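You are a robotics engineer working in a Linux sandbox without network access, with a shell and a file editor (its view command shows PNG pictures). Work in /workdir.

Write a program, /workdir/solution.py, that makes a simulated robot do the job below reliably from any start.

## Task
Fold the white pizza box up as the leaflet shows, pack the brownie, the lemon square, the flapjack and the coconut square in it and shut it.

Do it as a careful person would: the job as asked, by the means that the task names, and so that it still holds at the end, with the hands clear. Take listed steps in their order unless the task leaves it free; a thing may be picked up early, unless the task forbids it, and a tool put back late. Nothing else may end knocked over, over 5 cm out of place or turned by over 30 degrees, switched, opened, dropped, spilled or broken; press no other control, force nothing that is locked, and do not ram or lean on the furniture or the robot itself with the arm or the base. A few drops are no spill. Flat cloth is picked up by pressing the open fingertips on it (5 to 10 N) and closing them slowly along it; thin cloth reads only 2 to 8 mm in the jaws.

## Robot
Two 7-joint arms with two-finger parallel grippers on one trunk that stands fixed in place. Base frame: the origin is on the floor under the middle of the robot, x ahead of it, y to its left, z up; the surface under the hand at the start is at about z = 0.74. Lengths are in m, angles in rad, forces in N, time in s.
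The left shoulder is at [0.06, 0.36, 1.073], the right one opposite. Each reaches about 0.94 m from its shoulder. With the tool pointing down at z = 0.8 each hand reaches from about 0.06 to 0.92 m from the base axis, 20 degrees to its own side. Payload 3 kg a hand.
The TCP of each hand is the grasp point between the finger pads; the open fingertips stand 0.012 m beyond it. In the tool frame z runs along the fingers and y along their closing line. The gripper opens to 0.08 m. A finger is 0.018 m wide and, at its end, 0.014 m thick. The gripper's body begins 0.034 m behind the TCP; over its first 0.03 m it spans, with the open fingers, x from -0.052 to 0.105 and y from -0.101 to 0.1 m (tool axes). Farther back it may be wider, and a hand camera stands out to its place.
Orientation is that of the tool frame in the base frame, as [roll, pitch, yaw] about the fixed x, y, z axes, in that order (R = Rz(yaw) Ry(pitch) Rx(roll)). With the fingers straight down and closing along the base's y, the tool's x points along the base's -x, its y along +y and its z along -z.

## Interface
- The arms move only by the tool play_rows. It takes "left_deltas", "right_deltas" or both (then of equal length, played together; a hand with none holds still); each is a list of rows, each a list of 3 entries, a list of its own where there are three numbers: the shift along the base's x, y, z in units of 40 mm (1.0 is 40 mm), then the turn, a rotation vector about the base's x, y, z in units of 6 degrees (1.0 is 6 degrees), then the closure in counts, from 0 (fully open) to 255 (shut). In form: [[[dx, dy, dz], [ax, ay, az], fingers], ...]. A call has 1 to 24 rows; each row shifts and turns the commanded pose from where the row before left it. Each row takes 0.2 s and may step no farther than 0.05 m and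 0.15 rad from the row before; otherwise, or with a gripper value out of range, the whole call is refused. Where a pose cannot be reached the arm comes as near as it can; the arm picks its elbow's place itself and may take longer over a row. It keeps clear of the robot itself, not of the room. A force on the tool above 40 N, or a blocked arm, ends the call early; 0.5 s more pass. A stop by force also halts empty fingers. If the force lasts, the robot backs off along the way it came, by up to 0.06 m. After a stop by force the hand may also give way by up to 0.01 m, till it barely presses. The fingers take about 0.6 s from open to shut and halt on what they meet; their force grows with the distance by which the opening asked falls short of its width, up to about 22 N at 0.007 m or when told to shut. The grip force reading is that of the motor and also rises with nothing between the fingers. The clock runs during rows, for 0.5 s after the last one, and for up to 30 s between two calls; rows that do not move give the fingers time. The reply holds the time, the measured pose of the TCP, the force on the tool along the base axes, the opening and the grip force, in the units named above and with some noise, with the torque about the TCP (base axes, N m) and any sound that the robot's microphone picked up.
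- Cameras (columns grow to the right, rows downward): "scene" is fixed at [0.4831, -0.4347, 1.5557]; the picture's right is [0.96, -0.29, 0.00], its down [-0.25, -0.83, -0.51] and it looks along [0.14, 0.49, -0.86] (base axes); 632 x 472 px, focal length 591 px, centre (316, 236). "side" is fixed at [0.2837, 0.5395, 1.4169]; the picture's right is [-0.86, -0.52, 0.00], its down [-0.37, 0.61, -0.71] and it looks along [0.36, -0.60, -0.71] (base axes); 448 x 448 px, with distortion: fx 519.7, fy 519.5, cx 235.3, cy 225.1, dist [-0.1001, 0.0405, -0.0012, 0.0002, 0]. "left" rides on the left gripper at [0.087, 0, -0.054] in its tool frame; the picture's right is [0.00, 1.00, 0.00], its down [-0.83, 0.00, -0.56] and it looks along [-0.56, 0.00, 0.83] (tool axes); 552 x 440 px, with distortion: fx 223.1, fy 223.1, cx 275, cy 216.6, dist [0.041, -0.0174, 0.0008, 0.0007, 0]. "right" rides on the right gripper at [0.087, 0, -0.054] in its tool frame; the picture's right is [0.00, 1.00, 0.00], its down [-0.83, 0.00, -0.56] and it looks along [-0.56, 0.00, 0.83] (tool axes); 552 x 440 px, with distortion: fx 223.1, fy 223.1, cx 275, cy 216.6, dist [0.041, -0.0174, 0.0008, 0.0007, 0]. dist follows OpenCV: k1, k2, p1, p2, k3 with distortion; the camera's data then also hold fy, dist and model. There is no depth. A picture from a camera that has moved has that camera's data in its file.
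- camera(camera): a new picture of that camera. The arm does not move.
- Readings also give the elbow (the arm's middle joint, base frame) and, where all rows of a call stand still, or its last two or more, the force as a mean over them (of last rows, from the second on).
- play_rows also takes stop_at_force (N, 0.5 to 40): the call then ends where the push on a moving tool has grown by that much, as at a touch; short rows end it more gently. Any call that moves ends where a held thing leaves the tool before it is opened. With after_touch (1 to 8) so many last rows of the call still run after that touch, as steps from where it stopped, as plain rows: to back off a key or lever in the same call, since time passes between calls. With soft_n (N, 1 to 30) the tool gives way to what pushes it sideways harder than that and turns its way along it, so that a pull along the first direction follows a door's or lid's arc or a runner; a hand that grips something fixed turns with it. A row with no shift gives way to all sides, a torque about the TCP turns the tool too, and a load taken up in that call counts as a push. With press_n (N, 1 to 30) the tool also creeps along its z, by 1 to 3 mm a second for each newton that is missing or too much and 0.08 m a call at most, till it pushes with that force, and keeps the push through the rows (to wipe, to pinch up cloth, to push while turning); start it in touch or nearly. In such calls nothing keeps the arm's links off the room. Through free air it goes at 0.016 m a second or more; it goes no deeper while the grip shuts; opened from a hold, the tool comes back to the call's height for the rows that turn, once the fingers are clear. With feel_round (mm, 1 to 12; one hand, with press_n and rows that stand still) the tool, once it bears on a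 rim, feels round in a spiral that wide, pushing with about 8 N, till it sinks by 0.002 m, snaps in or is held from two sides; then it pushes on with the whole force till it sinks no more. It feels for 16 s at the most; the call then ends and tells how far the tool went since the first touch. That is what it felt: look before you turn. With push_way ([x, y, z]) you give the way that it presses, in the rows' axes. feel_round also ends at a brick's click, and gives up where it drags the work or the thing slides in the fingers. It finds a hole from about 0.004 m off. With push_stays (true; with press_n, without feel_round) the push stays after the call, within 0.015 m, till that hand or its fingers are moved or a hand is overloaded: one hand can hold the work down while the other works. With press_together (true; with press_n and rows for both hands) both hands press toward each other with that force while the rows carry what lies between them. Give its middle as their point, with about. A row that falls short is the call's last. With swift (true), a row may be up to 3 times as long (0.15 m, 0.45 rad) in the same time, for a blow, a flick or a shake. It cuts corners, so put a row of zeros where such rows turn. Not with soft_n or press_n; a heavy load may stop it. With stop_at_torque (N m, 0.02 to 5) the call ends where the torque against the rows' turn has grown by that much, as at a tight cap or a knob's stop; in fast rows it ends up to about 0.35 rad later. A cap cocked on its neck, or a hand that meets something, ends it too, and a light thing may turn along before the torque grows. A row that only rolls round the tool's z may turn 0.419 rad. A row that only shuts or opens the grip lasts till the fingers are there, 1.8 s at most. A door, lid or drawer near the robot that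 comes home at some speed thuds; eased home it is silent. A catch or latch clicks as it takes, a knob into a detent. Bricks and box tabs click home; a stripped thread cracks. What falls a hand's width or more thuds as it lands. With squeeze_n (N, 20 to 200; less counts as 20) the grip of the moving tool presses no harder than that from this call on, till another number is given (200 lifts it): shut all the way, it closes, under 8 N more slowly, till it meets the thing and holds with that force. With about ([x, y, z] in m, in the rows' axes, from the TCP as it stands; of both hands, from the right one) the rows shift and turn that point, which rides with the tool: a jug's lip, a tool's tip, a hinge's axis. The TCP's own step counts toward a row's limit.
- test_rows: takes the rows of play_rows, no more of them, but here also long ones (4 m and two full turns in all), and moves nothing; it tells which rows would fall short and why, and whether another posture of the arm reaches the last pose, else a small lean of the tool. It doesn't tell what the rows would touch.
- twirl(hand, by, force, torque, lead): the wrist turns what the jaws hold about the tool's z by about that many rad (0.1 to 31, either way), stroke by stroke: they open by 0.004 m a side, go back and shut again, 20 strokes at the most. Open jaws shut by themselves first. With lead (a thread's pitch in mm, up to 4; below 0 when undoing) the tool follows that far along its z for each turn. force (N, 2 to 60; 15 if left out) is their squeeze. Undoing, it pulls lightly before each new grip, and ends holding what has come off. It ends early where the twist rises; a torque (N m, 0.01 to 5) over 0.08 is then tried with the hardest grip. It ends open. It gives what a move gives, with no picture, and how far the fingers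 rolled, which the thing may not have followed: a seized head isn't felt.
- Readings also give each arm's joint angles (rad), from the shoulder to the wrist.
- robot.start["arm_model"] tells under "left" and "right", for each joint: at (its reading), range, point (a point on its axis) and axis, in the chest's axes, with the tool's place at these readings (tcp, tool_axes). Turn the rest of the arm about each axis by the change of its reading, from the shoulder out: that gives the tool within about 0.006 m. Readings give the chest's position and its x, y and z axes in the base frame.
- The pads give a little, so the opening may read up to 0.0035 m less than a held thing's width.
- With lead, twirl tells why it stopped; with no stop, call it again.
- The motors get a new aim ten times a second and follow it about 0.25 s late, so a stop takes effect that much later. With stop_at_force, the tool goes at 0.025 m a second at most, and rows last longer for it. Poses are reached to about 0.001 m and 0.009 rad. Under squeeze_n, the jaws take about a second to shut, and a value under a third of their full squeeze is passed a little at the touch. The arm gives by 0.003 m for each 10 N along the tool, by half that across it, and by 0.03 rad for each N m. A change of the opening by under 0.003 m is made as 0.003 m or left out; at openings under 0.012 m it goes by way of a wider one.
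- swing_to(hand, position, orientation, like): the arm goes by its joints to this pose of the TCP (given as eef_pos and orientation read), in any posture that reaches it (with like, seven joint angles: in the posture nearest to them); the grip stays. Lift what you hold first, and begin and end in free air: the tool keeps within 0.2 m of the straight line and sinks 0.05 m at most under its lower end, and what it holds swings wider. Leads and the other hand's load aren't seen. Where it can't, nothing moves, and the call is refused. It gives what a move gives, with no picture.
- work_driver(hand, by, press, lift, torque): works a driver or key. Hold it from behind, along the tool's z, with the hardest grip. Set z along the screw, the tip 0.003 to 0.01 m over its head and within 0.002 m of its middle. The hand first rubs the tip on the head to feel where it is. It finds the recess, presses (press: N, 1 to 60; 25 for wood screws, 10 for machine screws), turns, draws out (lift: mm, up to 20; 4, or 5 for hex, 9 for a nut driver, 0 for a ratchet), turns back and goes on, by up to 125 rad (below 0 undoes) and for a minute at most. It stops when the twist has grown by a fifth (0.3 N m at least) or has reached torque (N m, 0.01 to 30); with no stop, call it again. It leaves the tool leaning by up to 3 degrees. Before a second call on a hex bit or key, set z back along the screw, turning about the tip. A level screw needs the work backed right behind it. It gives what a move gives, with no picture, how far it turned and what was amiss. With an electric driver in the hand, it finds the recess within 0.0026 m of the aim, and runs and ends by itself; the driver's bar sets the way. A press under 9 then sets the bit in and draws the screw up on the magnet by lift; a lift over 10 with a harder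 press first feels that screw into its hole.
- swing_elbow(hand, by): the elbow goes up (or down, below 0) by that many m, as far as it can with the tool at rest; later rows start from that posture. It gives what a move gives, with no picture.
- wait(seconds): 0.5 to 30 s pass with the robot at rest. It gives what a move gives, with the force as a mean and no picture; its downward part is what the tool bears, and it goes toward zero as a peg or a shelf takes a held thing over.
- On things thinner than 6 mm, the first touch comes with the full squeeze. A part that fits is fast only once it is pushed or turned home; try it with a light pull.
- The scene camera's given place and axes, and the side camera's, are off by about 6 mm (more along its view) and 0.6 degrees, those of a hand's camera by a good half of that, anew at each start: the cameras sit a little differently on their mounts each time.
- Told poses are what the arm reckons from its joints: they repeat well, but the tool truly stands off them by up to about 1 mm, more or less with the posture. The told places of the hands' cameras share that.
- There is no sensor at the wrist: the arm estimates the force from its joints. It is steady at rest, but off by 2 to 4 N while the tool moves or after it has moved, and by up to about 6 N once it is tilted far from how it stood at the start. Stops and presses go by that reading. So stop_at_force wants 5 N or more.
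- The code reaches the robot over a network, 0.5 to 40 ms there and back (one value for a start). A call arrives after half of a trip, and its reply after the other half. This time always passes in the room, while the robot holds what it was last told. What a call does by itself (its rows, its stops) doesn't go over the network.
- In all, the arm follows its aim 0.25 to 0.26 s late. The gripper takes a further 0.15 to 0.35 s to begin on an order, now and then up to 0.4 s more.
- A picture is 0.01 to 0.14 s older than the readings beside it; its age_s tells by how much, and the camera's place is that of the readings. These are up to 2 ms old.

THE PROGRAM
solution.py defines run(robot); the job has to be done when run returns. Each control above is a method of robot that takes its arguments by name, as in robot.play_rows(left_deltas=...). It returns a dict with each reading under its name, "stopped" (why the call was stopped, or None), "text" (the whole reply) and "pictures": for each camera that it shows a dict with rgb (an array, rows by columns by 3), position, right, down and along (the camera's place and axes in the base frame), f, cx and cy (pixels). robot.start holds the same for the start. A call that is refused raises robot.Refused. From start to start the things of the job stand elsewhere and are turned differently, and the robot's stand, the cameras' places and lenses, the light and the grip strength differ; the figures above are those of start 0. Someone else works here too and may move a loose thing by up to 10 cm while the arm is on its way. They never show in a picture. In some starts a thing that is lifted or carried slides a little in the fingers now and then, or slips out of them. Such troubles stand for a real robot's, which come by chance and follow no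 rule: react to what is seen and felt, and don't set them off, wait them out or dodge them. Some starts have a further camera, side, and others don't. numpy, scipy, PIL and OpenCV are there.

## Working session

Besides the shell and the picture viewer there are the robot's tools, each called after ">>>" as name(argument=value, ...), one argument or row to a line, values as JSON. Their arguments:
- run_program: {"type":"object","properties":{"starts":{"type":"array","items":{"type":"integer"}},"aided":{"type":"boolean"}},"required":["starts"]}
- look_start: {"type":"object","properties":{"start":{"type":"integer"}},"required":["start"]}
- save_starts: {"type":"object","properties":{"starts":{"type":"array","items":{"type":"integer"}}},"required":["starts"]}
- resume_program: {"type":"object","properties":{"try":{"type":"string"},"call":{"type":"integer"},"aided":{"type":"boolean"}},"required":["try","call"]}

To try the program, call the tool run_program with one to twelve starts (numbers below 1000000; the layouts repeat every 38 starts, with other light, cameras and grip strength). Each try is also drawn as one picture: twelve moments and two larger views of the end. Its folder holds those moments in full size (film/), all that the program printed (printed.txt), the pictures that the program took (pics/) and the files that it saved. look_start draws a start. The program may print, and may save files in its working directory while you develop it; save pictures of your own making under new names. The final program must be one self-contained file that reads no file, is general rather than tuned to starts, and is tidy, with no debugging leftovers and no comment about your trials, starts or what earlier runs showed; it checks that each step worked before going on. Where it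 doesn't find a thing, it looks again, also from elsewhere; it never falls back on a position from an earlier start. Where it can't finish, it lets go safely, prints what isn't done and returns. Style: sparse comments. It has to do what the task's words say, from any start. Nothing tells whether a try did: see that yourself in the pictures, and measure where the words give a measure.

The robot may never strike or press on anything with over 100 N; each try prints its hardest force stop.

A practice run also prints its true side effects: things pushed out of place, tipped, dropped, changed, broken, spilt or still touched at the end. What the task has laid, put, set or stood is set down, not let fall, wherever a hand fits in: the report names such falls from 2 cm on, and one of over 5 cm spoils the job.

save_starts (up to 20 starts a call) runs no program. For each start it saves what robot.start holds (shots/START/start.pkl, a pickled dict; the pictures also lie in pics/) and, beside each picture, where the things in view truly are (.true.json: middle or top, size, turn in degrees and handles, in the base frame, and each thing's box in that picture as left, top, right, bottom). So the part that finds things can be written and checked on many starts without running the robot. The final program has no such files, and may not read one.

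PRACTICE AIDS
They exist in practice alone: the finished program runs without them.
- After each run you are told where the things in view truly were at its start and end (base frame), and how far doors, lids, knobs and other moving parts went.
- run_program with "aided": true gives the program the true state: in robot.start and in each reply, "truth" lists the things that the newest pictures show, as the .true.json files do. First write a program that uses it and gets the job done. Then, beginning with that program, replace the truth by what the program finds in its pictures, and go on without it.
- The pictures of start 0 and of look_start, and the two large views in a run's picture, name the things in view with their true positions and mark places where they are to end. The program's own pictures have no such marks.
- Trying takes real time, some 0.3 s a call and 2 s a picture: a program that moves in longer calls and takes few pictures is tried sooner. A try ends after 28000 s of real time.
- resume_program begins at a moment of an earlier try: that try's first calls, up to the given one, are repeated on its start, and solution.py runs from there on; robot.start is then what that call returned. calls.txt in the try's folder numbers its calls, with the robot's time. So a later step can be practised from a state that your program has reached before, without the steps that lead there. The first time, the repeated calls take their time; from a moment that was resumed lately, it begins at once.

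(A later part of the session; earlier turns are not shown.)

```bash
cd /workdir && python3 dev/release.py && wc -l final.py && sed -n 1,330p final.py
```

```text
1746 lines; longest 137
1745 final.py
"""Folds the pizza box, packs the four cakes and shuts the lid, by the two hand cameras and by feel."""
import contextlib
import functools
import itertools
import re

import cv2
import numpy as np
from scipy import ndimage, optimize
from scipy.spatial.transform import Rotation

# The work frame has its origin on the table under the middle of the box's floor,
# X away from the robot, Y toward the box's front wall and Z up.
EX, EY, EZ = np.eye(3)
CARD = 0.003
TIP = 0.012
FINGER = 0.014
GIVE, DRIFT = 0.00055, 0.00016
SHOULDERS = {'left': np.array([0.06, 0.36, 1.073]), 'right': np.array([0.06, -0.36, 1.073])}
FRONT, BACK = 'front hand', 'back hand'
SHUT, OPEN = 255, 0
ROWS = 24


class Trouble(Exception):
    """A step that could not be done."""


def vec(*values):
    return np.array(values, float)


def cos(degrees):
    return np.cos(np.radians(degrees))


def sin(degrees):
    return np.sin(np.radians(degrees))


def turn(axis, degrees):
    return Rotation.from_rotvec(np.asarray(axis) * np.radians(degrees)).as_matrix()


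def counts(opening):
    return int(np.clip(round(255 * (1 - opening / 0.08)), 0, 255))


def posture(camera, toward=EX, lean=0.0):
    """Fingers down, hand camera on the side `camera`, wrist leaning `toward`."""
    upright = np.column_stack([camera, np.cross(-EZ, camera), -EZ])
    return turn(np.cross(EZ, toward), lean) @ upright


def arm_of(hand, mirrored):
    return 'left' if (hand == FRONT) != mirrored else 'right'


def outer_side(hand):
    return EY if hand == FRONT else -EY


def heading(hand, axes):
    """How far a hand is turned from having its camera on the near side; a wrist turns farther outward than inward."""
    side = outer_side(hand)[1]
    return side * ((side * np.degrees(np.arctan2(-axes[0, 1], axes[1, 1])) + 230) % 360 - 230)


def arm_pose(model, joints):
    """The TCP, the tool's axes and the axis of the elbow at these joint angles, in the chest's frame."""
    spin, shift, axes = np.eye(3), np.zeros(3), []
    for point, axis, change in zip(np.array(model['point']), np.array(model['axis']), joints - model['at']):
        own = Rotation.from_rotvec(axis * change).as_matrix()
        spin, shift = spin @ own, shift + spin @ (point - own @ point)
        axes.append(spin @ axis)
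    return shift + spin @ model['tcp'], spin @ model['tool_axes'], axes[3]


def swivelled(model, joints, tilt):
    """The joint angles that keep the tool's pose and tilt the axis of the elbow by this angle."""
    tcp, axes, _ = arm_pose(model, joints)

    def misses(angles):
        new_tcp, new_axes, elbow = arm_pose(model, angles)
        return np.concatenate([3 * (new_tcp - tcp), (new_axes - axes).ravel(), [elbow[2] - sin(tilt)]])

    return optimize.least_squares(misses, [-0.9, 0.5, 1.3, 1.9, -0.4, 1.1, 0.0], bounds=np.transpose(model['range'])).x


def stop_row(stopped):
    row = re.search(r'row (\d+)', stopped or '')
    return max(int(row.group(1)), 1) if row else ROWS


class Hands:
    """Moves the midpoint between the fingertips, in the work frame."""

    def __init__(self, robot):
        self.robot = robot
        self.reply = robot.start
        self.aims = {arm: self.measured(arm) for arm in ('left', 'right')}
        self.grips = {arm: counts(self.reply[arm + '_opening']) for arm in self.aims}
        self.clicks, self.slipped, self.pressing = 0, False, {}
        self.set_frame(np.zeros(3), 0.0, False)

    def set_frame(self, origin, yaw, mirrored):
        self.origin, self.yaw, self.mirrored = np.array(origin, float), yaw, mirrored
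        self.flip = np.diag([1.0, -1.0 if mirrored else 1.0, 1.0])
        self.axes = turn(EZ, yaw) @ self.flip
        self.arm = {hand: arm_of(hand, mirrored) for hand in (FRONT, BACK)}

    def measured(self, arm):
        return (np.array(self.reply[arm + '_eef_pos']),
                Rotation.from_euler('xyz', self.reply[arm + '_orientation']).as_matrix())

    def to_work(self, tcp, axes):
        return self.axes.T @ (tcp + TIP * axes[:, 2] - self.origin), self.axes.T @ axes @ self.flip

    def to_base(self, tip, axes):
        axes = self.axes @ axes @ self.flip
        return self.origin + self.axes @ tip - TIP * axes[:, 2], axes

    def aim(self, hand):
        return self.to_work(*self.aims[self.arm[hand]])

    def at(self, hand):
        return self.to_work(*self.measured(self.arm[hand]))

    def force(self, hand):
        return self.axes.T @ np.array(self.reply[self.arm[hand] + '_force'])

    def read(self, hand, what):
        return self.reply[self.arm[hand] + '_' + what]

    def track(self, hand, points, step, swing=8.0):
        """Base-frame (tcp, axes, grip) for each row through points of (tip[, axes[, grip]])."""
        tip, axes = self.aim(hand)
        grip, rows = self.grips[self.arm[hand]], []
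        for point in points:
            new_tip, new_axes, new_grip = (*point, None, None)[:3]
            new_axes = axes if new_axes is None else new_axes
            grip = grip if new_grip is None else new_grip
            yaw = heading(hand, new_axes) - heading(hand, axes)
            tilt = Rotation.from_matrix(turn(EZ, -yaw) @ new_axes @ axes.T).as_rotvec(degrees=True)
            angle = np.linalg.norm(tilt + yaw * EZ)
            count = max(1, int(np.ceil(max(np.linalg.norm(new_tip - tip) / step, angle / swing) - 1e-6)))
            for part in np.arange(1, count + 1) / count:
                between = turn(EZ, yaw * part) @ turn(tilt, part) @ axes
                rows.append((*self.to_base(tip + (new_tip - tip) * part, between), grip))
            tip, axes = new_tip, new_axes
        return rows

    def deltas(self, arm, rows):
        tcp, axes = self.aims[arm]
        out = []
        for new_tcp, new_axes, grip in rows:
            spin = Rotation.from_matrix(new_axes @ axes.T).as_rotvec(degrees=True)
            out.append([((new_tcp - tcp) / 0.04).tolist(), (spin / 6).tolist(), int(grip)])
            tcp, axes = new_tcp, new_axes
        return out

    def send(self, control, tracks, **options):
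        try:
            return control(**{arm + '_deltas': self.deltas(arm, rows) for arm, rows in tracks.items()}, **options)
        except self.robot.Refused as refusal:
            raise Trouble(f'a move was refused: {refusal}') from refusal

    def play(self, paths, step=0.045, free=False, **options):
        """Plays a path for each hand; tells whether a touch ended it."""
        tracks = {self.arm[hand]: self.track(hand, points, step) for hand, points in paths.items()}
        length = max(map(len, tracks.values()))
        for rows in tracks.values():
            rows += rows[-1:] * (length - len(rows))
        first, leaving = 0, [self.pressing.pop(hand) for hand in paths if hand in self.pressing]
        while first < length:
            parts = {arm: rows[first:first + ROWS] for arm, rows in tracks.items()}
            self.reply = self.send(self.robot.play_rows, parts, **options)
            stopped = self.reply['stopped']
            self.clicks += (self.reply.get('heard') or '').count('click')
            for arm, rows in parts.items():
                self.update_aim(arm, rows, stopped, free)
            short = re.search(r'.*out of reach\D*(\d*).*', self.reply['text'])
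            if short:
                self.aims.update({arm: self.measured(arm) for arm in parts})
                if not re.search(r'short by 0\.0(0[0-3])? m and 0\.0([0-3]\d*)? rad', short.group()):
                    raise Trouble(short.group())
            if not stopped:
                first += int(short.group(1)) if short else ROWS
            elif 'as was asked' in stopped:
                return True
            elif 'left the tool' in stopped:
                first, self.slipped = first + stop_row(stopped) - 1, True
            else:
                pressing, self.pressing = self.pressing, {}
                self.aims = {arm: self.measured(arm) for arm in self.aims}
                if not leaving or first + stop_row(stopped) > 4:
                    raise Trouble(stopped)
                # The jolt as a pressing hand comes off can stop both arms.
                for hand, force in pressing.items():
                    self.press(hand, force)
                return self.play(paths, step, free, **options)
        return False

    def update_aim(self, arm, rows, stopped, free):
        tcp, axes = self.measured(arm)
        goal, goal_axes, self.grips[arm] = rows[:stop_row(stopped)][-1]
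        if stopped and 'as was asked' in stopped:
            way = goal - self.aims[arm][0]
            self.aims[arm] = goal + way * ((tcp - goal) @ way) / max(way @ way, 1e-12), goal_axes
        elif stopped or np.linalg.norm(tcp - goal) > 0.028:
            self.aims[arm] = tcp, axes
        elif free:
            # In free air the reading corrects what stops have left of error in the aim.
            share = 1.0 if np.linalg.norm(tcp - goal) > 0.0012 else 0.5
            slip = Rotation.from_matrix(axes @ goal_axes.T).as_rotvec()
            self.aims[arm] = goal + share * (tcp - goal), Rotation.from_rotvec(slip / 2).as_matrix() @ goal_axes
        else:
            self.aims[arm] = goal, goal_axes

    def follow(self, hand, points, **options):
        return self.play({hand: points}, **options)

    def shift(self, hand, by, grip=None, **options):
        return self.follow(hand, [(self.aim(hand)[0] + by, None, grip)], **options)

    def touch(self, hand, by, force=5.0, step=0.002):
        return self.shift(hand, by, step=max(step, np.linalg.norm(by) / 23), stop_at_force=force)

    def outward(self, hand, point):
        """The level direction from a hand's shoulder to a point."""
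        way = (point - self.axes.T @ (SHOULDERS[self.arm[hand]] - self.origin)) * vec(1, 1, 0)
        return way / np.linalg.norm(way)

    def drift(self, hand):
        """A pressing arm slides away from its shoulder; this shift, for each newton, takes that back."""
        return -DRIFT * self.outward(hand, self.aim(hand)[0])

    def press(self, hand, force):
        """Presses down, and goes on pressing till the hand is moved."""
        arm, height = self.arm[hand], self.at(hand)[0][2]
        back = max(force - self.force(hand)[2], 0) * self.drift(hand)
        self.follow(hand, [(self.aim(hand)[0] + part * back,) for part in (0.4, 0.8, 1.0)],
                    press_n=force, push_way=[0, 0, -1], push_stays=True)
        self.aims[arm][0][2] = self.measured(arm)[0][2] - GIVE * force
        if self.force(hand)[2] < force / 2 or self.at(hand)[0][2] < height - 0.009:
            raise Trouble(f'the {hand} finds nothing firm to press on')
        self.pressing[hand] = force

    def route(self, hand, tip, axes, grip=None, height=0.085):
        """Up, across at `height`, and down to the pose."""
        here = self.aim(hand)[0]
        points = [(vec(*here[:2], height),)] if here[2] < height - 0.003 else []
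        points.append((vec(*tip[:2], max(height, tip[2])), axes, grip))
        return points + ([(tip,)] if tip[2] < height else [])

    def travel(self, goals, height=0.085):
        """Takes each hand through free air to its goal of (tip, axes[, grip])."""
        routes = {hand: self.route(hand, *goal, height=height) for hand, goal in goals.items()}
        for hand, other in itertools.permutations(goals, 2):
            # A hand that is where the other one is bound for leaves first.
            now, then = (np.linalg.norm((tip - goals[other][0])[:2]) for tip in (self.aim(hand)[0], goals[hand][0]))
            if len(routes) > 1 and now < min(then - 0.03, 0.2):
                self.follow(hand, routes.pop(hand), free=True)
        self.play(routes, free=True)
        for limit in (0.0012, 0.004):
            off = {hand: [goal] for hand, goal in goals.items()
                   if np.linalg.norm(self.at(hand)[0] - goal[0]) > limit}
            if off and limit > 0.002:
                raise Trouble(f'the {next(iter(off))} does not reach its place')
            if off:
                self.play(off, free=True)

    def withdraw(self, height=0.1):
        """Lets go of the card and takes the hands straight up."""
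        for hand in (BACK, FRONT) * 2:
            (tip, axes), opening = self.at(hand), self.read(hand, 'opening')
            if tip[2] < height - 0.02:
                self.aims[self.arm[hand]] = self.measured(self.arm[hand])
                grip = counts(opening + 0.02) if 0.001 < opening < 0.012 else None
                with contextlib.suppress(Trouble):
                    self.follow(hand, [(tip, axes, grip), (vec(*tip[:2], height),)], step=0.012, free=True)

    def reaches(self, hand, poses):
        return 'fall short' not in self.send(self.robot.test_rows, {self.arm[hand]: self.track(hand, poses, 0.5, 40.0)})['text']

    def spread_elbow(self, hand, tilt):
        """Swings the elbow outward by this angle, so that the forearm leaves the other arm room."""
        arm = self.arm[hand]
        model, outward = self.robot.start['arm_model'][arm], 1 if arm == 'right' else -1
        for extra in (0, 7, -5):
            joints = np.array(self.read(hand, 'joint angles'))
            if abs(outward * arm_pose(model, joints)[2][2] - sin(tilt)) < sin(9) and joints[1] > 0:
                return
            with contextlib.suppress(self.robot.Refused):
                self.reply = self.robot.swing_to(hand=arm, position=list(self.read(hand, 'eef_pos')),
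                                                 orientation=list(self.read(hand, 'orientation')),
                                                 like=swivelled(model, joints, outward * (tilt + extra)).tolist())
                self.aims[arm] = self.measured(arm)

    def wait(self, seconds):
        self.reply = self.robot.wait(seconds=seconds)


TABLE = 0.74


def blank_panels():
    """Name: (parent, point of the crease, direction when flat, convex outline) for each panel."""
    def band(half, first, last):
        return [(-half, first), (half, first), (half, last), (-half, last)]

    panels = {'floor': (None, (0, 0), EY, band(0.0817, -0.0867, 0.0867)),
              'front': ('floor', (0, 0.0867), EY, band(0.0817, 0.0867, 0.1347)),
              'top': ('front', (0, 0.1347), EY, band(0.078, 0.1347, 0.1413)),
              'inner': ('top', (0, 0.1413), EY, band(0.078, 0.1413, 0.1865)),
              'back': ('floor', (0, -0.0867), -EY, band(0.0817, -0.0867, -0.1347)),
              'lid': ('back', (0, -0.1347), -EY, band(0.077, -0.1347, -0.2976)),
              'flap': ('lid', (0, -0.2976), -EY, [(-0.072, -0.2976), (0.072, -0.2976), (0.061, -0.3376), (-0.061, -0.3376)])}
    for where, side in (('near', -1), ('far', 1)):
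        parts = {'side': ('floor', (0.0817, 0), side * EX, [(0.0817, -0.083), (0.1297, -0.083), (0.1297, 0.083), (0.0817, 0.083)]),
                 'front ear': (where + ' side', (0, 0.083), EY,
                               [(0.0845, 0.083), (0.128, 0.083), (0.128, 0.123), (0.118, 0.1425), (0.0845, 0.1425)]),
                 'back ear': (where + ' side', (0, -0.083), -EY,
                              [(0.0845, -0.083), (0.128, -0.083), (0.128, -0.119), (0.118, -0.138), (0.0845, -0.138)]),
                 'tab': ('inner', (0, 0.1865), EY, [(0.027, 0.1865), (0.060, 0.1865), (0.060, 0.1898), (0.027, 0.1898)]),
                 'wing': ('lid', (0.077, 0), side * EX,
                          [(0.077, -0.139), (0.094, -0.147), (0.1015, -0.157), (0.117, -0.184), (0.117, -0.276), (0.077, -0.290)])}
        for name, (parent, crease, out, outline) in parts.items():
            panels[f'{where} {name}'] = parent, (side * crease[0], crease[1]), out, [(side * x, y) for x, y in outline]
    return panels
```

```bash
cd /workdir && sed -n 330,760p final.py
```

```text
    return panels


class Blank:
    """The shape of the box, with points spread along the edges of its panels."""

    def __init__(self):
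        self.panels = blank_panels()
        self.names = list(self.panels)
        self.bounds, points, normals, owners = [], [], [], []
        for index, (*_, outline) in enumerate(self.panels.values()):
            corners = np.column_stack([outline, np.full(len(outline), CARD / 2)])
            bounds = []
            for first, last in zip(corners, np.roll(corners, -1, 0)):
                length = np.linalg.norm(last - first)
                normal = np.cross(last - first, EZ) / length
                normal *= np.sign(normal @ (first - corners.mean(0)))
                bounds.append((*normal, normal @ first))
                count = int(length / 0.007)
                points += [first + (last - first) * (part + 0.5) / count for part in range(count)]
                normals += [normal] * count
                owners += [index] * count
            self.bounds.append(np.array(bounds))
        self.points, self.normals, self.owners = np.array(points), np.array(normals), np.array(owners)
        self.cut = ~self.covers(self.points + 0.001 * self.normals)
        self.rim = ~self.covers(self.points + 0.005 * self.normals)

    def covers(self, points, margin=0.0):
        return np.any([(points @ bounds[:, :3].T < bounds[:, 3] + margin).all(-1) for bounds in self.bounds], 0)

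    def fold(self, angles):
        """The turn and shift of each panel."""
        placed = {None: (np.eye(3), np.zeros(3))}
        for name, (parent, crease, out, _) in self.panels.items():
            spin, shift = placed[parent]
            if angles.get(name):
                own, crease = turn(vec(out[1], -out[0], 0), angles[name]), vec(*crease, CARD / 2)
                spin, shift = spin @ own, shift + spin @ (crease - own @ crease)
            placed[name] = spin, shift
        return [np.array([placed[name][part] for name in self.names]) for part in (0, 1)]

    def first_hit(self, folded, eye, points):
        """How far along the way from the eye to each point the nearest panel lies."""
        nearest = np.full(len(points), np.inf)
        for spin, shift, bounds in zip(*folded, self.bounds):
            start, ways = (eye - shift) @ spin, (points - eye) @ spin
            parts = (CARD / 2 - start[2]) / np.where(np.abs(ways[:, 2]) > 1e-9, ways[:, 2], 1e-9)
            inside = ((start + parts[:, None] * ways) @ bounds[:, :3].T < bounds[:, 3]).all(1)
            nearest = np.where(inside & (parts > 0), np.minimum(nearest, parts), nearest)
        return nearest

    def place(self, folded, picked, points):
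        owners = self.owners[picked]
        return np.einsum('nij,nj->ni', folded[0][owners], points) + folded[1][owners]

    def edges(self, folded, eye):
        """The edge points that show as card against something else: indices, and places when flat."""
        spins = folded[0][self.owners]
        points = self.place(folded, slice(None), self.points)
        outward, sight = np.einsum('nij,nj->ni', spins, self.normals), eye - points
        sight /= np.linalg.norm(sight, axis=1)[:, None]
        facing = (spins[:, :, 2] * sight).sum(1)
        face = points + CARD / 2 * np.sign(facing)[:, None] * spins[:, :, 2]
        shown = (self.first_hit(folded, eye, points - 0.001 * outward) > 0.998) & (np.abs(facing) > 0.2)
        brown = self.cut & ((outward * sight).sum(1) > 0.5) & (points[:, 2] > 0.008)
        free = np.isinf(self.first_hit(folded, eye, face + 0.005 * outward)) & (self.cut | (points[:, 2] > 0.008))
        picked = np.flatnonzero(shown & (brown | free))
        return picked, self.points[picked] + CARD / 2 * np.sign(facing[picked])[:, None] * EZ


BLANK = Blank()


def frame(place, mirrored):
    """The axes and origin of the work frame for a box at (x, y, yaw)."""
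    return turn(EZ, place[2]) @ np.diag([1.0, -1.0 if mirrored else 1.0, 1.0]), vec(*place[:2], TABLE)


def sample(image, pixels):
    columns, rows = np.moveaxis(pixels, -1, 0)
    return ndimage.map_coordinates(image, [rows, columns], order=1, mode='nearest')


class View:
    """A picture of a hand camera."""

    def __init__(self, picture, arm, mount, opening=0.08):
        self.picture, self.arm, self.sway = picture, arm, np.zeros(3)
        self.told = np.column_stack([picture[key] for key in ('right', 'down', 'along')])
        self.set_mount(mount)
        self.rgb = cv2.GaussianBlur(picture['rgb'].astype(np.float32), (0, 0), 0.7)
        self.glare = np.clip((self.rgb - 246) / 6, 0, 1)
        red, green, blue = np.moveaxis(np.log(self.rgb + 4), 2, 0)
        self.colours = np.dstack([green - red, green - blue, (red + green + blue) / 3])
        self.pale = np.minimum(np.minimum(red, green), blue) - (green - red)
        rows, columns = np.indices(red.shape)
        x, y = np.abs(columns - picture['cx']) / picture['f'], (rows - picture['cy']) / picture['f']
        self.clear = (y < np.where(x > (opening / 2 - 0.005) / 0.105, 0.25, 0.82)).astype(np.float32)
        self.clear[:4] = self.clear[:, :4] = self.clear[:, -4:] = 0
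        self.tints = self.card = None

    def set_mount(self, mount):
        self.eye = np.array(self.picture['position']) + self.told @ mount[:3] + self.sway
        self.axes = self.told @ Rotation.from_rotvec(mount[3:]).as_matrix()

    def set_white(self, white):
        """Gives each pixel its colour against the card's, and its likeness to card."""
        self.tints = self.colours - white
        (across, along, brightness), (red, green, blue) = (np.moveaxis(image, 2, 0) for image in (self.tints, self.glare))
        # A channel at its limit may truly be brighter; without red, the other two tell card from table.
        along *= 1 - np.where(along > 0, blue, green)
        across -= np.where(across > 0, red * np.maximum(across - 1.8 * np.maximum(along, 0), 0), green * across)
        self.card = np.clip(1.25 - np.hypot(across, 0.6 * along) / 0.085, 0, 1) * np.clip((brightness + 1.3) / 0.4, 0, 1)

    def project(self, points):
        x, y, depth = np.moveaxis((points - self.eye) @ self.axes, -1, 0)
        x, y = (np.clip(value / np.maximum(depth, 0.01), -1.6, 1.6) for value in (x, y))
        k1, k2, p1, p2, k3 = self.picture.get('dist', np.zeros(5))
        square = x * x + y * y
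        scale = 1 + square * (k1 + square * (k2 + square * k3))
        x, y = x * scale + 2 * p1 * x * y + p2 * (square + 2 * x * x), y * scale + p1 * (square + 2 * y * y) + 2 * p2 * x * y
        return np.stack([self.picture['f'] * x + self.picture['cx'],
                         self.picture.get('fy', self.picture['f']) * y + self.picture['cy']], -1)

    def locate(self, pixel, height):
        """Roughly the point at this height over the table that a pixel shows."""
        ray = self.axes @ vec(*(pixel - vec(self.picture['cx'], self.picture['cy'])), self.picture['f'])
        return self.eye + ray * (TABLE + height - self.eye[2]) / min(ray[2], -1)

    def shows(self, pixels):
        return sample(self.clear, pixels) > 0.99

    def colour_at(self, points):
        pixels = self.project(points)
        pixels = pixels[self.shows(pixels) & (sample(self.glare.max(2), pixels) < 0.9)]
        return np.column_stack([sample(self.colours[..., part], pixels) for part in range(3)])


STEP = 0.004
GRID = np.stack(np.meshgrid(np.arange(0.1, 1.2, STEP), np.arange(-0.95, 0.95, STEP), indexing='ij'), -1)


def plan_view(view, image, height=0.0):
    """The image as laid out on a level plane, with NaN where the view doesn't show it."""
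    pixels = view.project(np.dstack([GRID, np.full(GRID.shape[:2], TABLE + height)]))
    return np.where(view.shows(pixels), sample(image, pixels), np.nan)


class Box:
    """Where the box is and how far its creases are folded, as the pictures show."""

    def __init__(self):
        self.place, self.mirrored = vec(0.6, 0, 0), False
        self.angles = dict.fromkeys(BLANK.names, 0.0)
        self.mounts = {'left': np.zeros(6), 'right': np.zeros(6)}
        self.whites, self.fixed = {}, set()

    def to_base(self, points, place=None):
        axes, origin = frame(self.place if place is None else place, self.mirrored)
        return origin + points @ axes.T

    def to_work(self, points):
        axes, origin = frame(self.place, self.mirrored)
        return (points - origin) @ axes

    def search(self, views, yaws, mirrorings):
        """Tries the box's outline all over the table."""
        plans = [ndimage.uniform_filter(np.nan_to_num(plan, nan=-1e3), 2)
                 for plan in (plan_view(view, view.pale) for view in views)]
        first, size = np.round((vec(0.4, -0.5) - GRID[0, 0]) / STEP).astype(int), (100, 250)
        folded, best = BLANK.fold(self.angles), -np.inf
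        outlines = []
        for view in views:
            eye = self.to_work(view.eye)
            picked, flat = BLANK.edges(folded, eye)
            picked, flat = picked[BLANK.rim[picked]][::2], flat[BLANK.rim[picked]][::2]
            pair = np.array([BLANK.place(folded, picked, flat + off * BLANK.normals[picked]) for off in (-0.007, 0.007)])
            outlines.append(eye + (pair - eye) * eye[2] / (eye[2] - pair[..., 2:]))
        for mirrored in mirrorings:
            for yaw in yaws:
                score = np.zeros(size)
                for plan, outline in zip(plans, outlines):
                    cells = first + np.round((outline @ frame((0, 0, yaw), mirrored)[0].T)[..., :2] / STEP).astype(int)
                    for pair in cells.transpose(1, 0, 2):
                        inside, outside = (plan[row:row + size[0], column:column + size[1]] for row, column in pair)
                        if inside.shape == outside.shape == size:
                            score += np.clip(inside - outside, -0.3, 0.3) * (np.minimum(inside, outside) > 0)
                if score.max() > best:
                    best, cell = score.max(), first + np.unravel_index(score.argmax(), size)
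                    self.place, self.mirrored = vec(*GRID[tuple(cell)], yaw), mirrored

    def learn_white(self, views):
        """Takes each camera's white from the flat blank."""
        spots = self.to_base(np.array([(x, y, CARD) for x in np.linspace(-0.06, 0.06, 7) for y in np.linspace(-0.27, 0.15, 22)]))
        for arm in self.mounts:
            colours = np.vstack([view.colour_at(spots) for view in views if view.arm == arm])
            if len(colours) < 20:
                colours = np.vstack([view.colour_at(spots) for view in views])
            self.whites[arm] = np.median(colours[colours[:, 2] <= np.percentile(colours[:, 2], 70)], 0)
        for view in views:
            view.set_white(self.whites[view.arm])

    def outline(self):
        """Points on the edges that lie low, in the work frame."""
        points = BLANK.place(BLANK.fold(self.angles), slice(None), BLANK.points)
        return points[(points[:, 2] < 0.035) & (BLANK.rim | (np.abs(points[:, 0]) > 0.08))][::2]

    def cover(self, view):
        """The pixels that the box takes up, and a few more."""
        mask = np.zeros(view.clear.shape, np.uint8)
        for spin, shift, (*_, outline) in zip(*BLANK.fold(self.angles), BLANK.panels.values()):
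            corners = view.project(self.to_base(shift + np.column_stack([outline, np.full(len(outline), CARD / 2)]) @ spin.T))
            cv2.fillConvexPoly(mask, np.round(corners).astype(np.int32), 1)
        return cv2.dilate(mask, np.ones((5, 5), np.uint8))

    def edges(self, view, folded):
        """The edge points that a view should show, with their pixels and outward normals."""
        picked, flat = BLANK.edges(folded, self.to_work(view.eye))
        normals = BLANK.normals[picked]
        pixels, along, out = (view.project(self.to_base(BLANK.place(folded, picked, flat + off)))
                              for off in (0, 0.001 * np.cross(normals, EZ), 0.001 * normals))
        across = (along - pixels)[:, ::-1] * vec(1, -1)
        across *= (np.sign((across * (out - pixels)).sum(1)) / (np.linalg.norm(across, axis=1) + 1e-9))[:, None]
        shown = view.shows(pixels)
        return picked[shown], flat[shown], pixels[shown], across[shown]

    def contrast(self, views, angles):
        """For each edge point that should show, how clearly it does."""
        folded, found = BLANK.fold(angles), []
        for view in views:
            pixels, across = self.edges(view, folded)[2:]
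            inside, outside = ([sample(view.card, pixels + side * off * across) for off in (1.5, 3)] for side in (-1, 1))
            found.append(np.max(inside, 0) - np.min(outside, 0))
        return np.concatenate(found)

    def still_there(self, view):
        expected, (_, picked, *_) = self.matches(view, BLANK.fold(self.angles), 6)
        return len(picked) >= 0.2 * expected

    def scan(self, views, options):
        """Takes the one of these sets of angles that fits best."""
        self.angles.update(max(options, key=lambda option: (self.contrast(views, {**self.angles, **option}) - 0.4).sum()))

    def matches(self, view, folded, reach):
        """The edge points that a view should show, each with the nearest edge in the picture."""
        picked, flat, pixels, across = self.edges(view, folded)
        offsets = np.arange(-reach - 3, reach + 3.1, 0.5)
        lines, middles = pixels[:, None] + offsets[:, None] * across[:, None], offsets[2:-2]
        card = sample(view.card, lines)
        drop = (card[:, :-4] - card[:, 4:]) * (np.abs(middles) <= reach)
        peak = middles[(drop * (1 - 0.4 * np.abs(middles) / reach)).argmax(1)]
        rgb = np.array([sample(view.rgb[..., part], lines) for part in range(3)])
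        weights = ((rgb[..., :-4] - rgb[..., 4:]) ** 2).sum(0) * (np.abs(middles - peak[:, None]) < 2.1) + 1e-9
        targets = pixels + (weights @ middles / weights.sum(1))[:, None] * across
        good = drop.max(1) > 0.3
        return len(picked), (view, picked[good], flat[good], targets[good], across[good])

    def refine(self, views, reach, calibrate=False):
        """Draws the model onto the nearest edges; tells what share of it then lies on one."""
        expected, matches = zip(*[self.matches(view, BLANK.fold(self.angles), reach) for view in views])
        names = [name for name, angle in self.angles.items() if angle and name not in self.fixed]
        arms = list(self.mounts) if calibrate else []
        # Value, expected value and spread of all that is fitted; a view's sway stands for the arm's own errors.
        parts = [(self.place, self.place, vec(0.02, 0.02, 6))]
        parts += [(vec(self.angles[name]), vec(self.angles[name]), vec(2.0)) for name in names]
        parts += [(view.sway, np.zeros(3), np.full(3, 0.0005)) for view in views]
        parts += [(self.mounts[arm], np.zeros(6), np.repeat([0.003, 0.004], 3)) for arm in arms]
        start, prior, spread = map(np.concatenate, zip(*parts))
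        cuts = np.cumsum([len(part[0]) for part in parts])[:-1]

        def misses(steps):
            values = iter(np.split(prior + steps * spread, cuts))
            self.place = next(values)
            self.angles.update({name: next(values)[0] for name in names})
            for view in views:
                view.sway = next(values)
            self.mounts.update({arm: next(values) for arm in arms})
            folded, out = BLANK.fold(self.angles), []
            for view, picked, flat, targets, across in matches:
                view.set_mount(self.mounts[view.arm])
                out.append(((view.project(self.to_base(BLANK.place(folded, picked, flat))) - targets) * across).sum(1))
            return np.concatenate(out)

        def robust(steps):
            off, scale = misses(steps), max(reach / 6, 0.5)
            return np.concatenate([np.sign(off) * np.sqrt(np.log1p((off / scale) ** 2)), steps])

        fit = optimize.least_squares(robust, (start - prior) / spread, max_nfev=8)
        return (np.abs(misses(fit.x)) < 1.5).sum() / max(sum(expected), 1)


CAKE, CAKE_HEIGHT = 0.048, 0.022
# The top of each cake against the card's white: its range of hues, least saturation and range of brightness.
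CAKE_COLOURS = {'brownie': (132, 170, 0.18, -3.0, -0.6), 'lemon square': (85, 107, 0.40, -1.4, 0.6),
                'flapjack': (114, 130, 0.30, -1.6, 0.4), 'coconut square': (175, 225, 0.14, -1.0, 0.6)}
FAN = np.array([(cos(angle), sin(angle)) for angle in range(0, 360, 15)])
CAKE_POINTS = np.array([(*(0.020 * vec(x, y) + (0.004 - bevel) * way), z)
                        for x in (-1, 1) for y in (-1, 1) for way in FAN[::2] if way[0] * x > -0.01 and way[1] * y > -0.01
                        for bevel, z in ((0.001, 0), (0, 0.002), (0, CAKE_HEIGHT - 0.002), (0.002, CAKE_HEIGHT))])


def patches(mask, least):
    """The connected parts of a mask that have at least so many pixels."""
    labels, count = ndimage.label(mask)
    return [labels == index for index in np.flatnonzero(np.bincount(labels.ravel())[1:] >= least) + 1]


def hull(mask):
    return cv2.fillConvexPoly(np.zeros(mask.shape, np.uint8), cv2.convexHull(cv2.findNonZero(mask.astype(np.uint8))), 1) > 0


def rectangle(mask):
    corners = cv2.boxPoints(cv2.minAreaRect(cv2.findNonZero(mask.astype(np.uint8))))
    return cv2.fillConvexPoly(np.zeros(mask.shape, np.uint8), np.round(corners).astype(np.int32), 1) > 0


def cake_colours(view):
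    """Which cake's top each pixel looks like, counted from 1, and how much like any cake it is."""
    across, along, brightness = np.moveaxis(view.tints, 2, 0)
    hue, saturation = np.degrees(np.arctan2(along, across)) % 360, np.hypot(across, along)
    tops = np.zeros(hue.shape, int)
    for label, (first, last, least, darkest, brightest) in enumerate(CAKE_COLOURS.values(), 1):
        alike = (hue > first) & (hue < last) & (saturation > least) & (brightness > darkest) & (brightness < brightest)
        tops[ndimage.binary_opening(alike, np.ones((4, 4)))] = label
    return tops, saturation * (hue > 85) * (hue < 225) / np.where(hue > 170, 0.12, 0.22)


def cake_masks(view, name):
    """The pixels of a cake's colour: with the darker sides next to them, and without."""
    tops, warmth = cake_colours(view)
    away, nearest = ndimage.distance_transform_edt(tops == 0, return_indices=True)
    mine = tops[tuple(nearest)] == list(CAKE_COLOURS).index(name) + 1
    darkness = np.maximum(-0.9 - view.tints[..., 2], 0) / 0.7
    for mask in ((away < 40) & (warmth + darkness > 1), (away < 12) & (warmth > 1.2)):
        mask = ndimage.binary_opening(ndimage.binary_fill_holes(ndimage.binary_closing(mask & mine)), np.ones((5, 5)))
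        # Blur makes a dark thing look smaller.
        yield (ndimage.binary_dilation(mask, np.ones((3, 3))) if name == 'brownie' else mask) & (view.clear > 0)


def fit_cake(shapes, height):
    """The misfit, foot and yaw of the cake that has these outlines; two views also give its height."""
    pixels = [np.argwhere(shape)[:, ::-1] for _, shape in shapes]
    extents = [(points @ FAN.T).max(0) + 0.3 for points in pixels]
    start = shapes[0][0].locate(pixels[0].mean(0), height + CAKE_HEIGHT / 2)
    scales = [(start - view.eye) @ view.axes[:, 2] / view.picture['f'] for view, _ in shapes]
    if not 0.03 < np.ptp(pixels[0], axis=0).max() * scales[0] < 0.11:
        return np.inf, start, 0.0

    def foot(values):
        return vec(*values[:2], TABLE + height + values[2] * (len(shapes) > 1))

    def misses(values):
        points = foot(values) + CAKE_POINTS @ turn(EZ, values[3]).T
        return np.concatenate([((view.project(points) @ FAN.T).max(0) - extent) * scale
                               for (view, _), extent, scale in zip(shapes, extents, scales)])

    fit = min((optimize.least_squares(misses, [*start[:2], 0, yaw], x_scale=[1, 1, 1, 2000], loss='soft_l1', f_scale=0.001,
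                                      max_nfev=15) for yaw in (0, 30, 60)), key=lambda fit: fit.cost)
    return np.abs(fit.fun).mean(), foot(fit.x), (fit.x[3] + 45) % 90 - 45


def sightings(view, name, height=0.006):
    """(misfit, foot, yaw, outline) of all in a view that looks like this cake, the likeliest first."""
    found = []
    for patch in (patch for mask in cake_masks(view, name) for patch in patches(mask, 80)):
        shape = hull(patch)
        ring = cv2.dilate(shape.astype(np.uint8), np.ones((9, 9), np.uint8)) > cv2.dilate(shape.astype(np.uint8), None)
        if patch.sum() > 0.7 * shape.sum() and np.percentile(view.tints[ring, 2], 60) > -1.2:
            misfit, foot, yaw = fit_cake([(view, shape)], height)
            found.append((misfit + 0.003 * (view.clear[ring] == 0).mean(), foot, yaw, (view, shape)))
    return sorted((sighting for sighting in found if sighting[0] < 0.004), key=lambda sighting: sighting[0])


def slide_in_hand(view, name, corners, axes):
    """How far along the tool's x and z a held cake lies from these corners; None where it isn't seen."""
    tops, warmth = cake_colours(view)
    likeness = np.clip(4 * warmth / (0.95 if name == 'brownie' else 2.4) - 2, -1, 1)[::2, ::2]
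    squeezed = corners - 0.035 * (corners - corners.mean(0))

    def silhouette(slide):
        outline = cv2.convexHull(np.round(view.project(squeezed + axes[:, ::2] @ slide) * 4).astype(np.int32))
        return cv2.fillConvexPoly(np.zeros(likeness.shape, np.uint8), outline, 1, shift=3) > 0

    slide = np.zeros(2)
    for step in (0.004, 0.001):
        slide = max((slide + step * vec(x, z) for x in range(-6, 7) for z in range(-4, 5)),
                    key=lambda slide: likeness[silhouette(slide)].sum() - 4e3 * np.linalg.norm(slide))
    shape = silhouette(slide)
    own = tops[::2, ::2][shape] == list(CAKE_COLOURS).index(name) + 1
    return slide if likeness[shape].mean() > 0.3 and own.mean() > 0.03 else None


def distances(mask):
    """Each cell's distance from the mask, negative within it."""
    return (ndimage.distance_transform_edt(~mask) - ndimage.distance_transform_edt(mask)) * STEP


class Room:
    """Where the cakes are, and how far each spot of the table is from its edge and from the things on it."""

    def __init__(self):
        self.cakes, self.low = {}, np.zeros(GRID.shape[:2], bool)
        self.to_edge = self.to_any = self.to_tall = None

    def find_cakes(self, views, names):
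        for name in names:
            found = [sighting for view in views for sighting in sightings(view, name) if sighting[0] < 0.002]
            self.cakes.pop(name, None)
            if found:
                self.cakes[name] = min(found, key=lambda sighting: sighting[0])[1:3]

    def chart(self, views, box):
        green, wood, card, seen = np.zeros((4, *GRID.shape[:2]), bool)
        for view in views:
            across, along, brightness = np.moveaxis(cv2.GaussianBlur(view.tints, (0, 0), 0.8), 2, 0)
            images = (np.hypot(across - 0.1, 0.6 * (along - 0.055)) < 0.055) & (brightness > -1.0), \
                     (np.hypot(across + 0.21, 0.6 * (along - 0.3)) < 0.1) & (brightness > -1.0), box.cover(view), view.clear
            for layer, image in zip((green, wood, card, seen), images):
                layer |= plan_view(view, image.astype(np.float32)) > 0.5
        tops = [rectangle(np.any(parts, 0)) for parts in (patches(ndimage.binary_opening(green, iterations=2), 300),
                                                          patches(ndimage.binary_opening(wood, iterations=2), 2500)) if parts]
        if not tops:
            raise Trouble('the table is not in sight')
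        table = ndimage.binary_closing(np.any(tops, 0), np.ones((7, 7)))
        things = ndimage.binary_opening(table & ~(green | card | (wood & ~tops[0])), np.ones((3, 3)))
        for foot, _ in self.cakes.values():
            self.low |= np.linalg.norm(GRID - foot[:2], axis=2) < 0.072
        tall = ndimage.binary_opening(things & ~self.low, np.ones((4, 4))) | (~seen & (GRID[..., 0] > 0.5))
        self.to_edge, self.to_any, self.to_tall = -distances(table), distances(things | tall), distances(tall)
```

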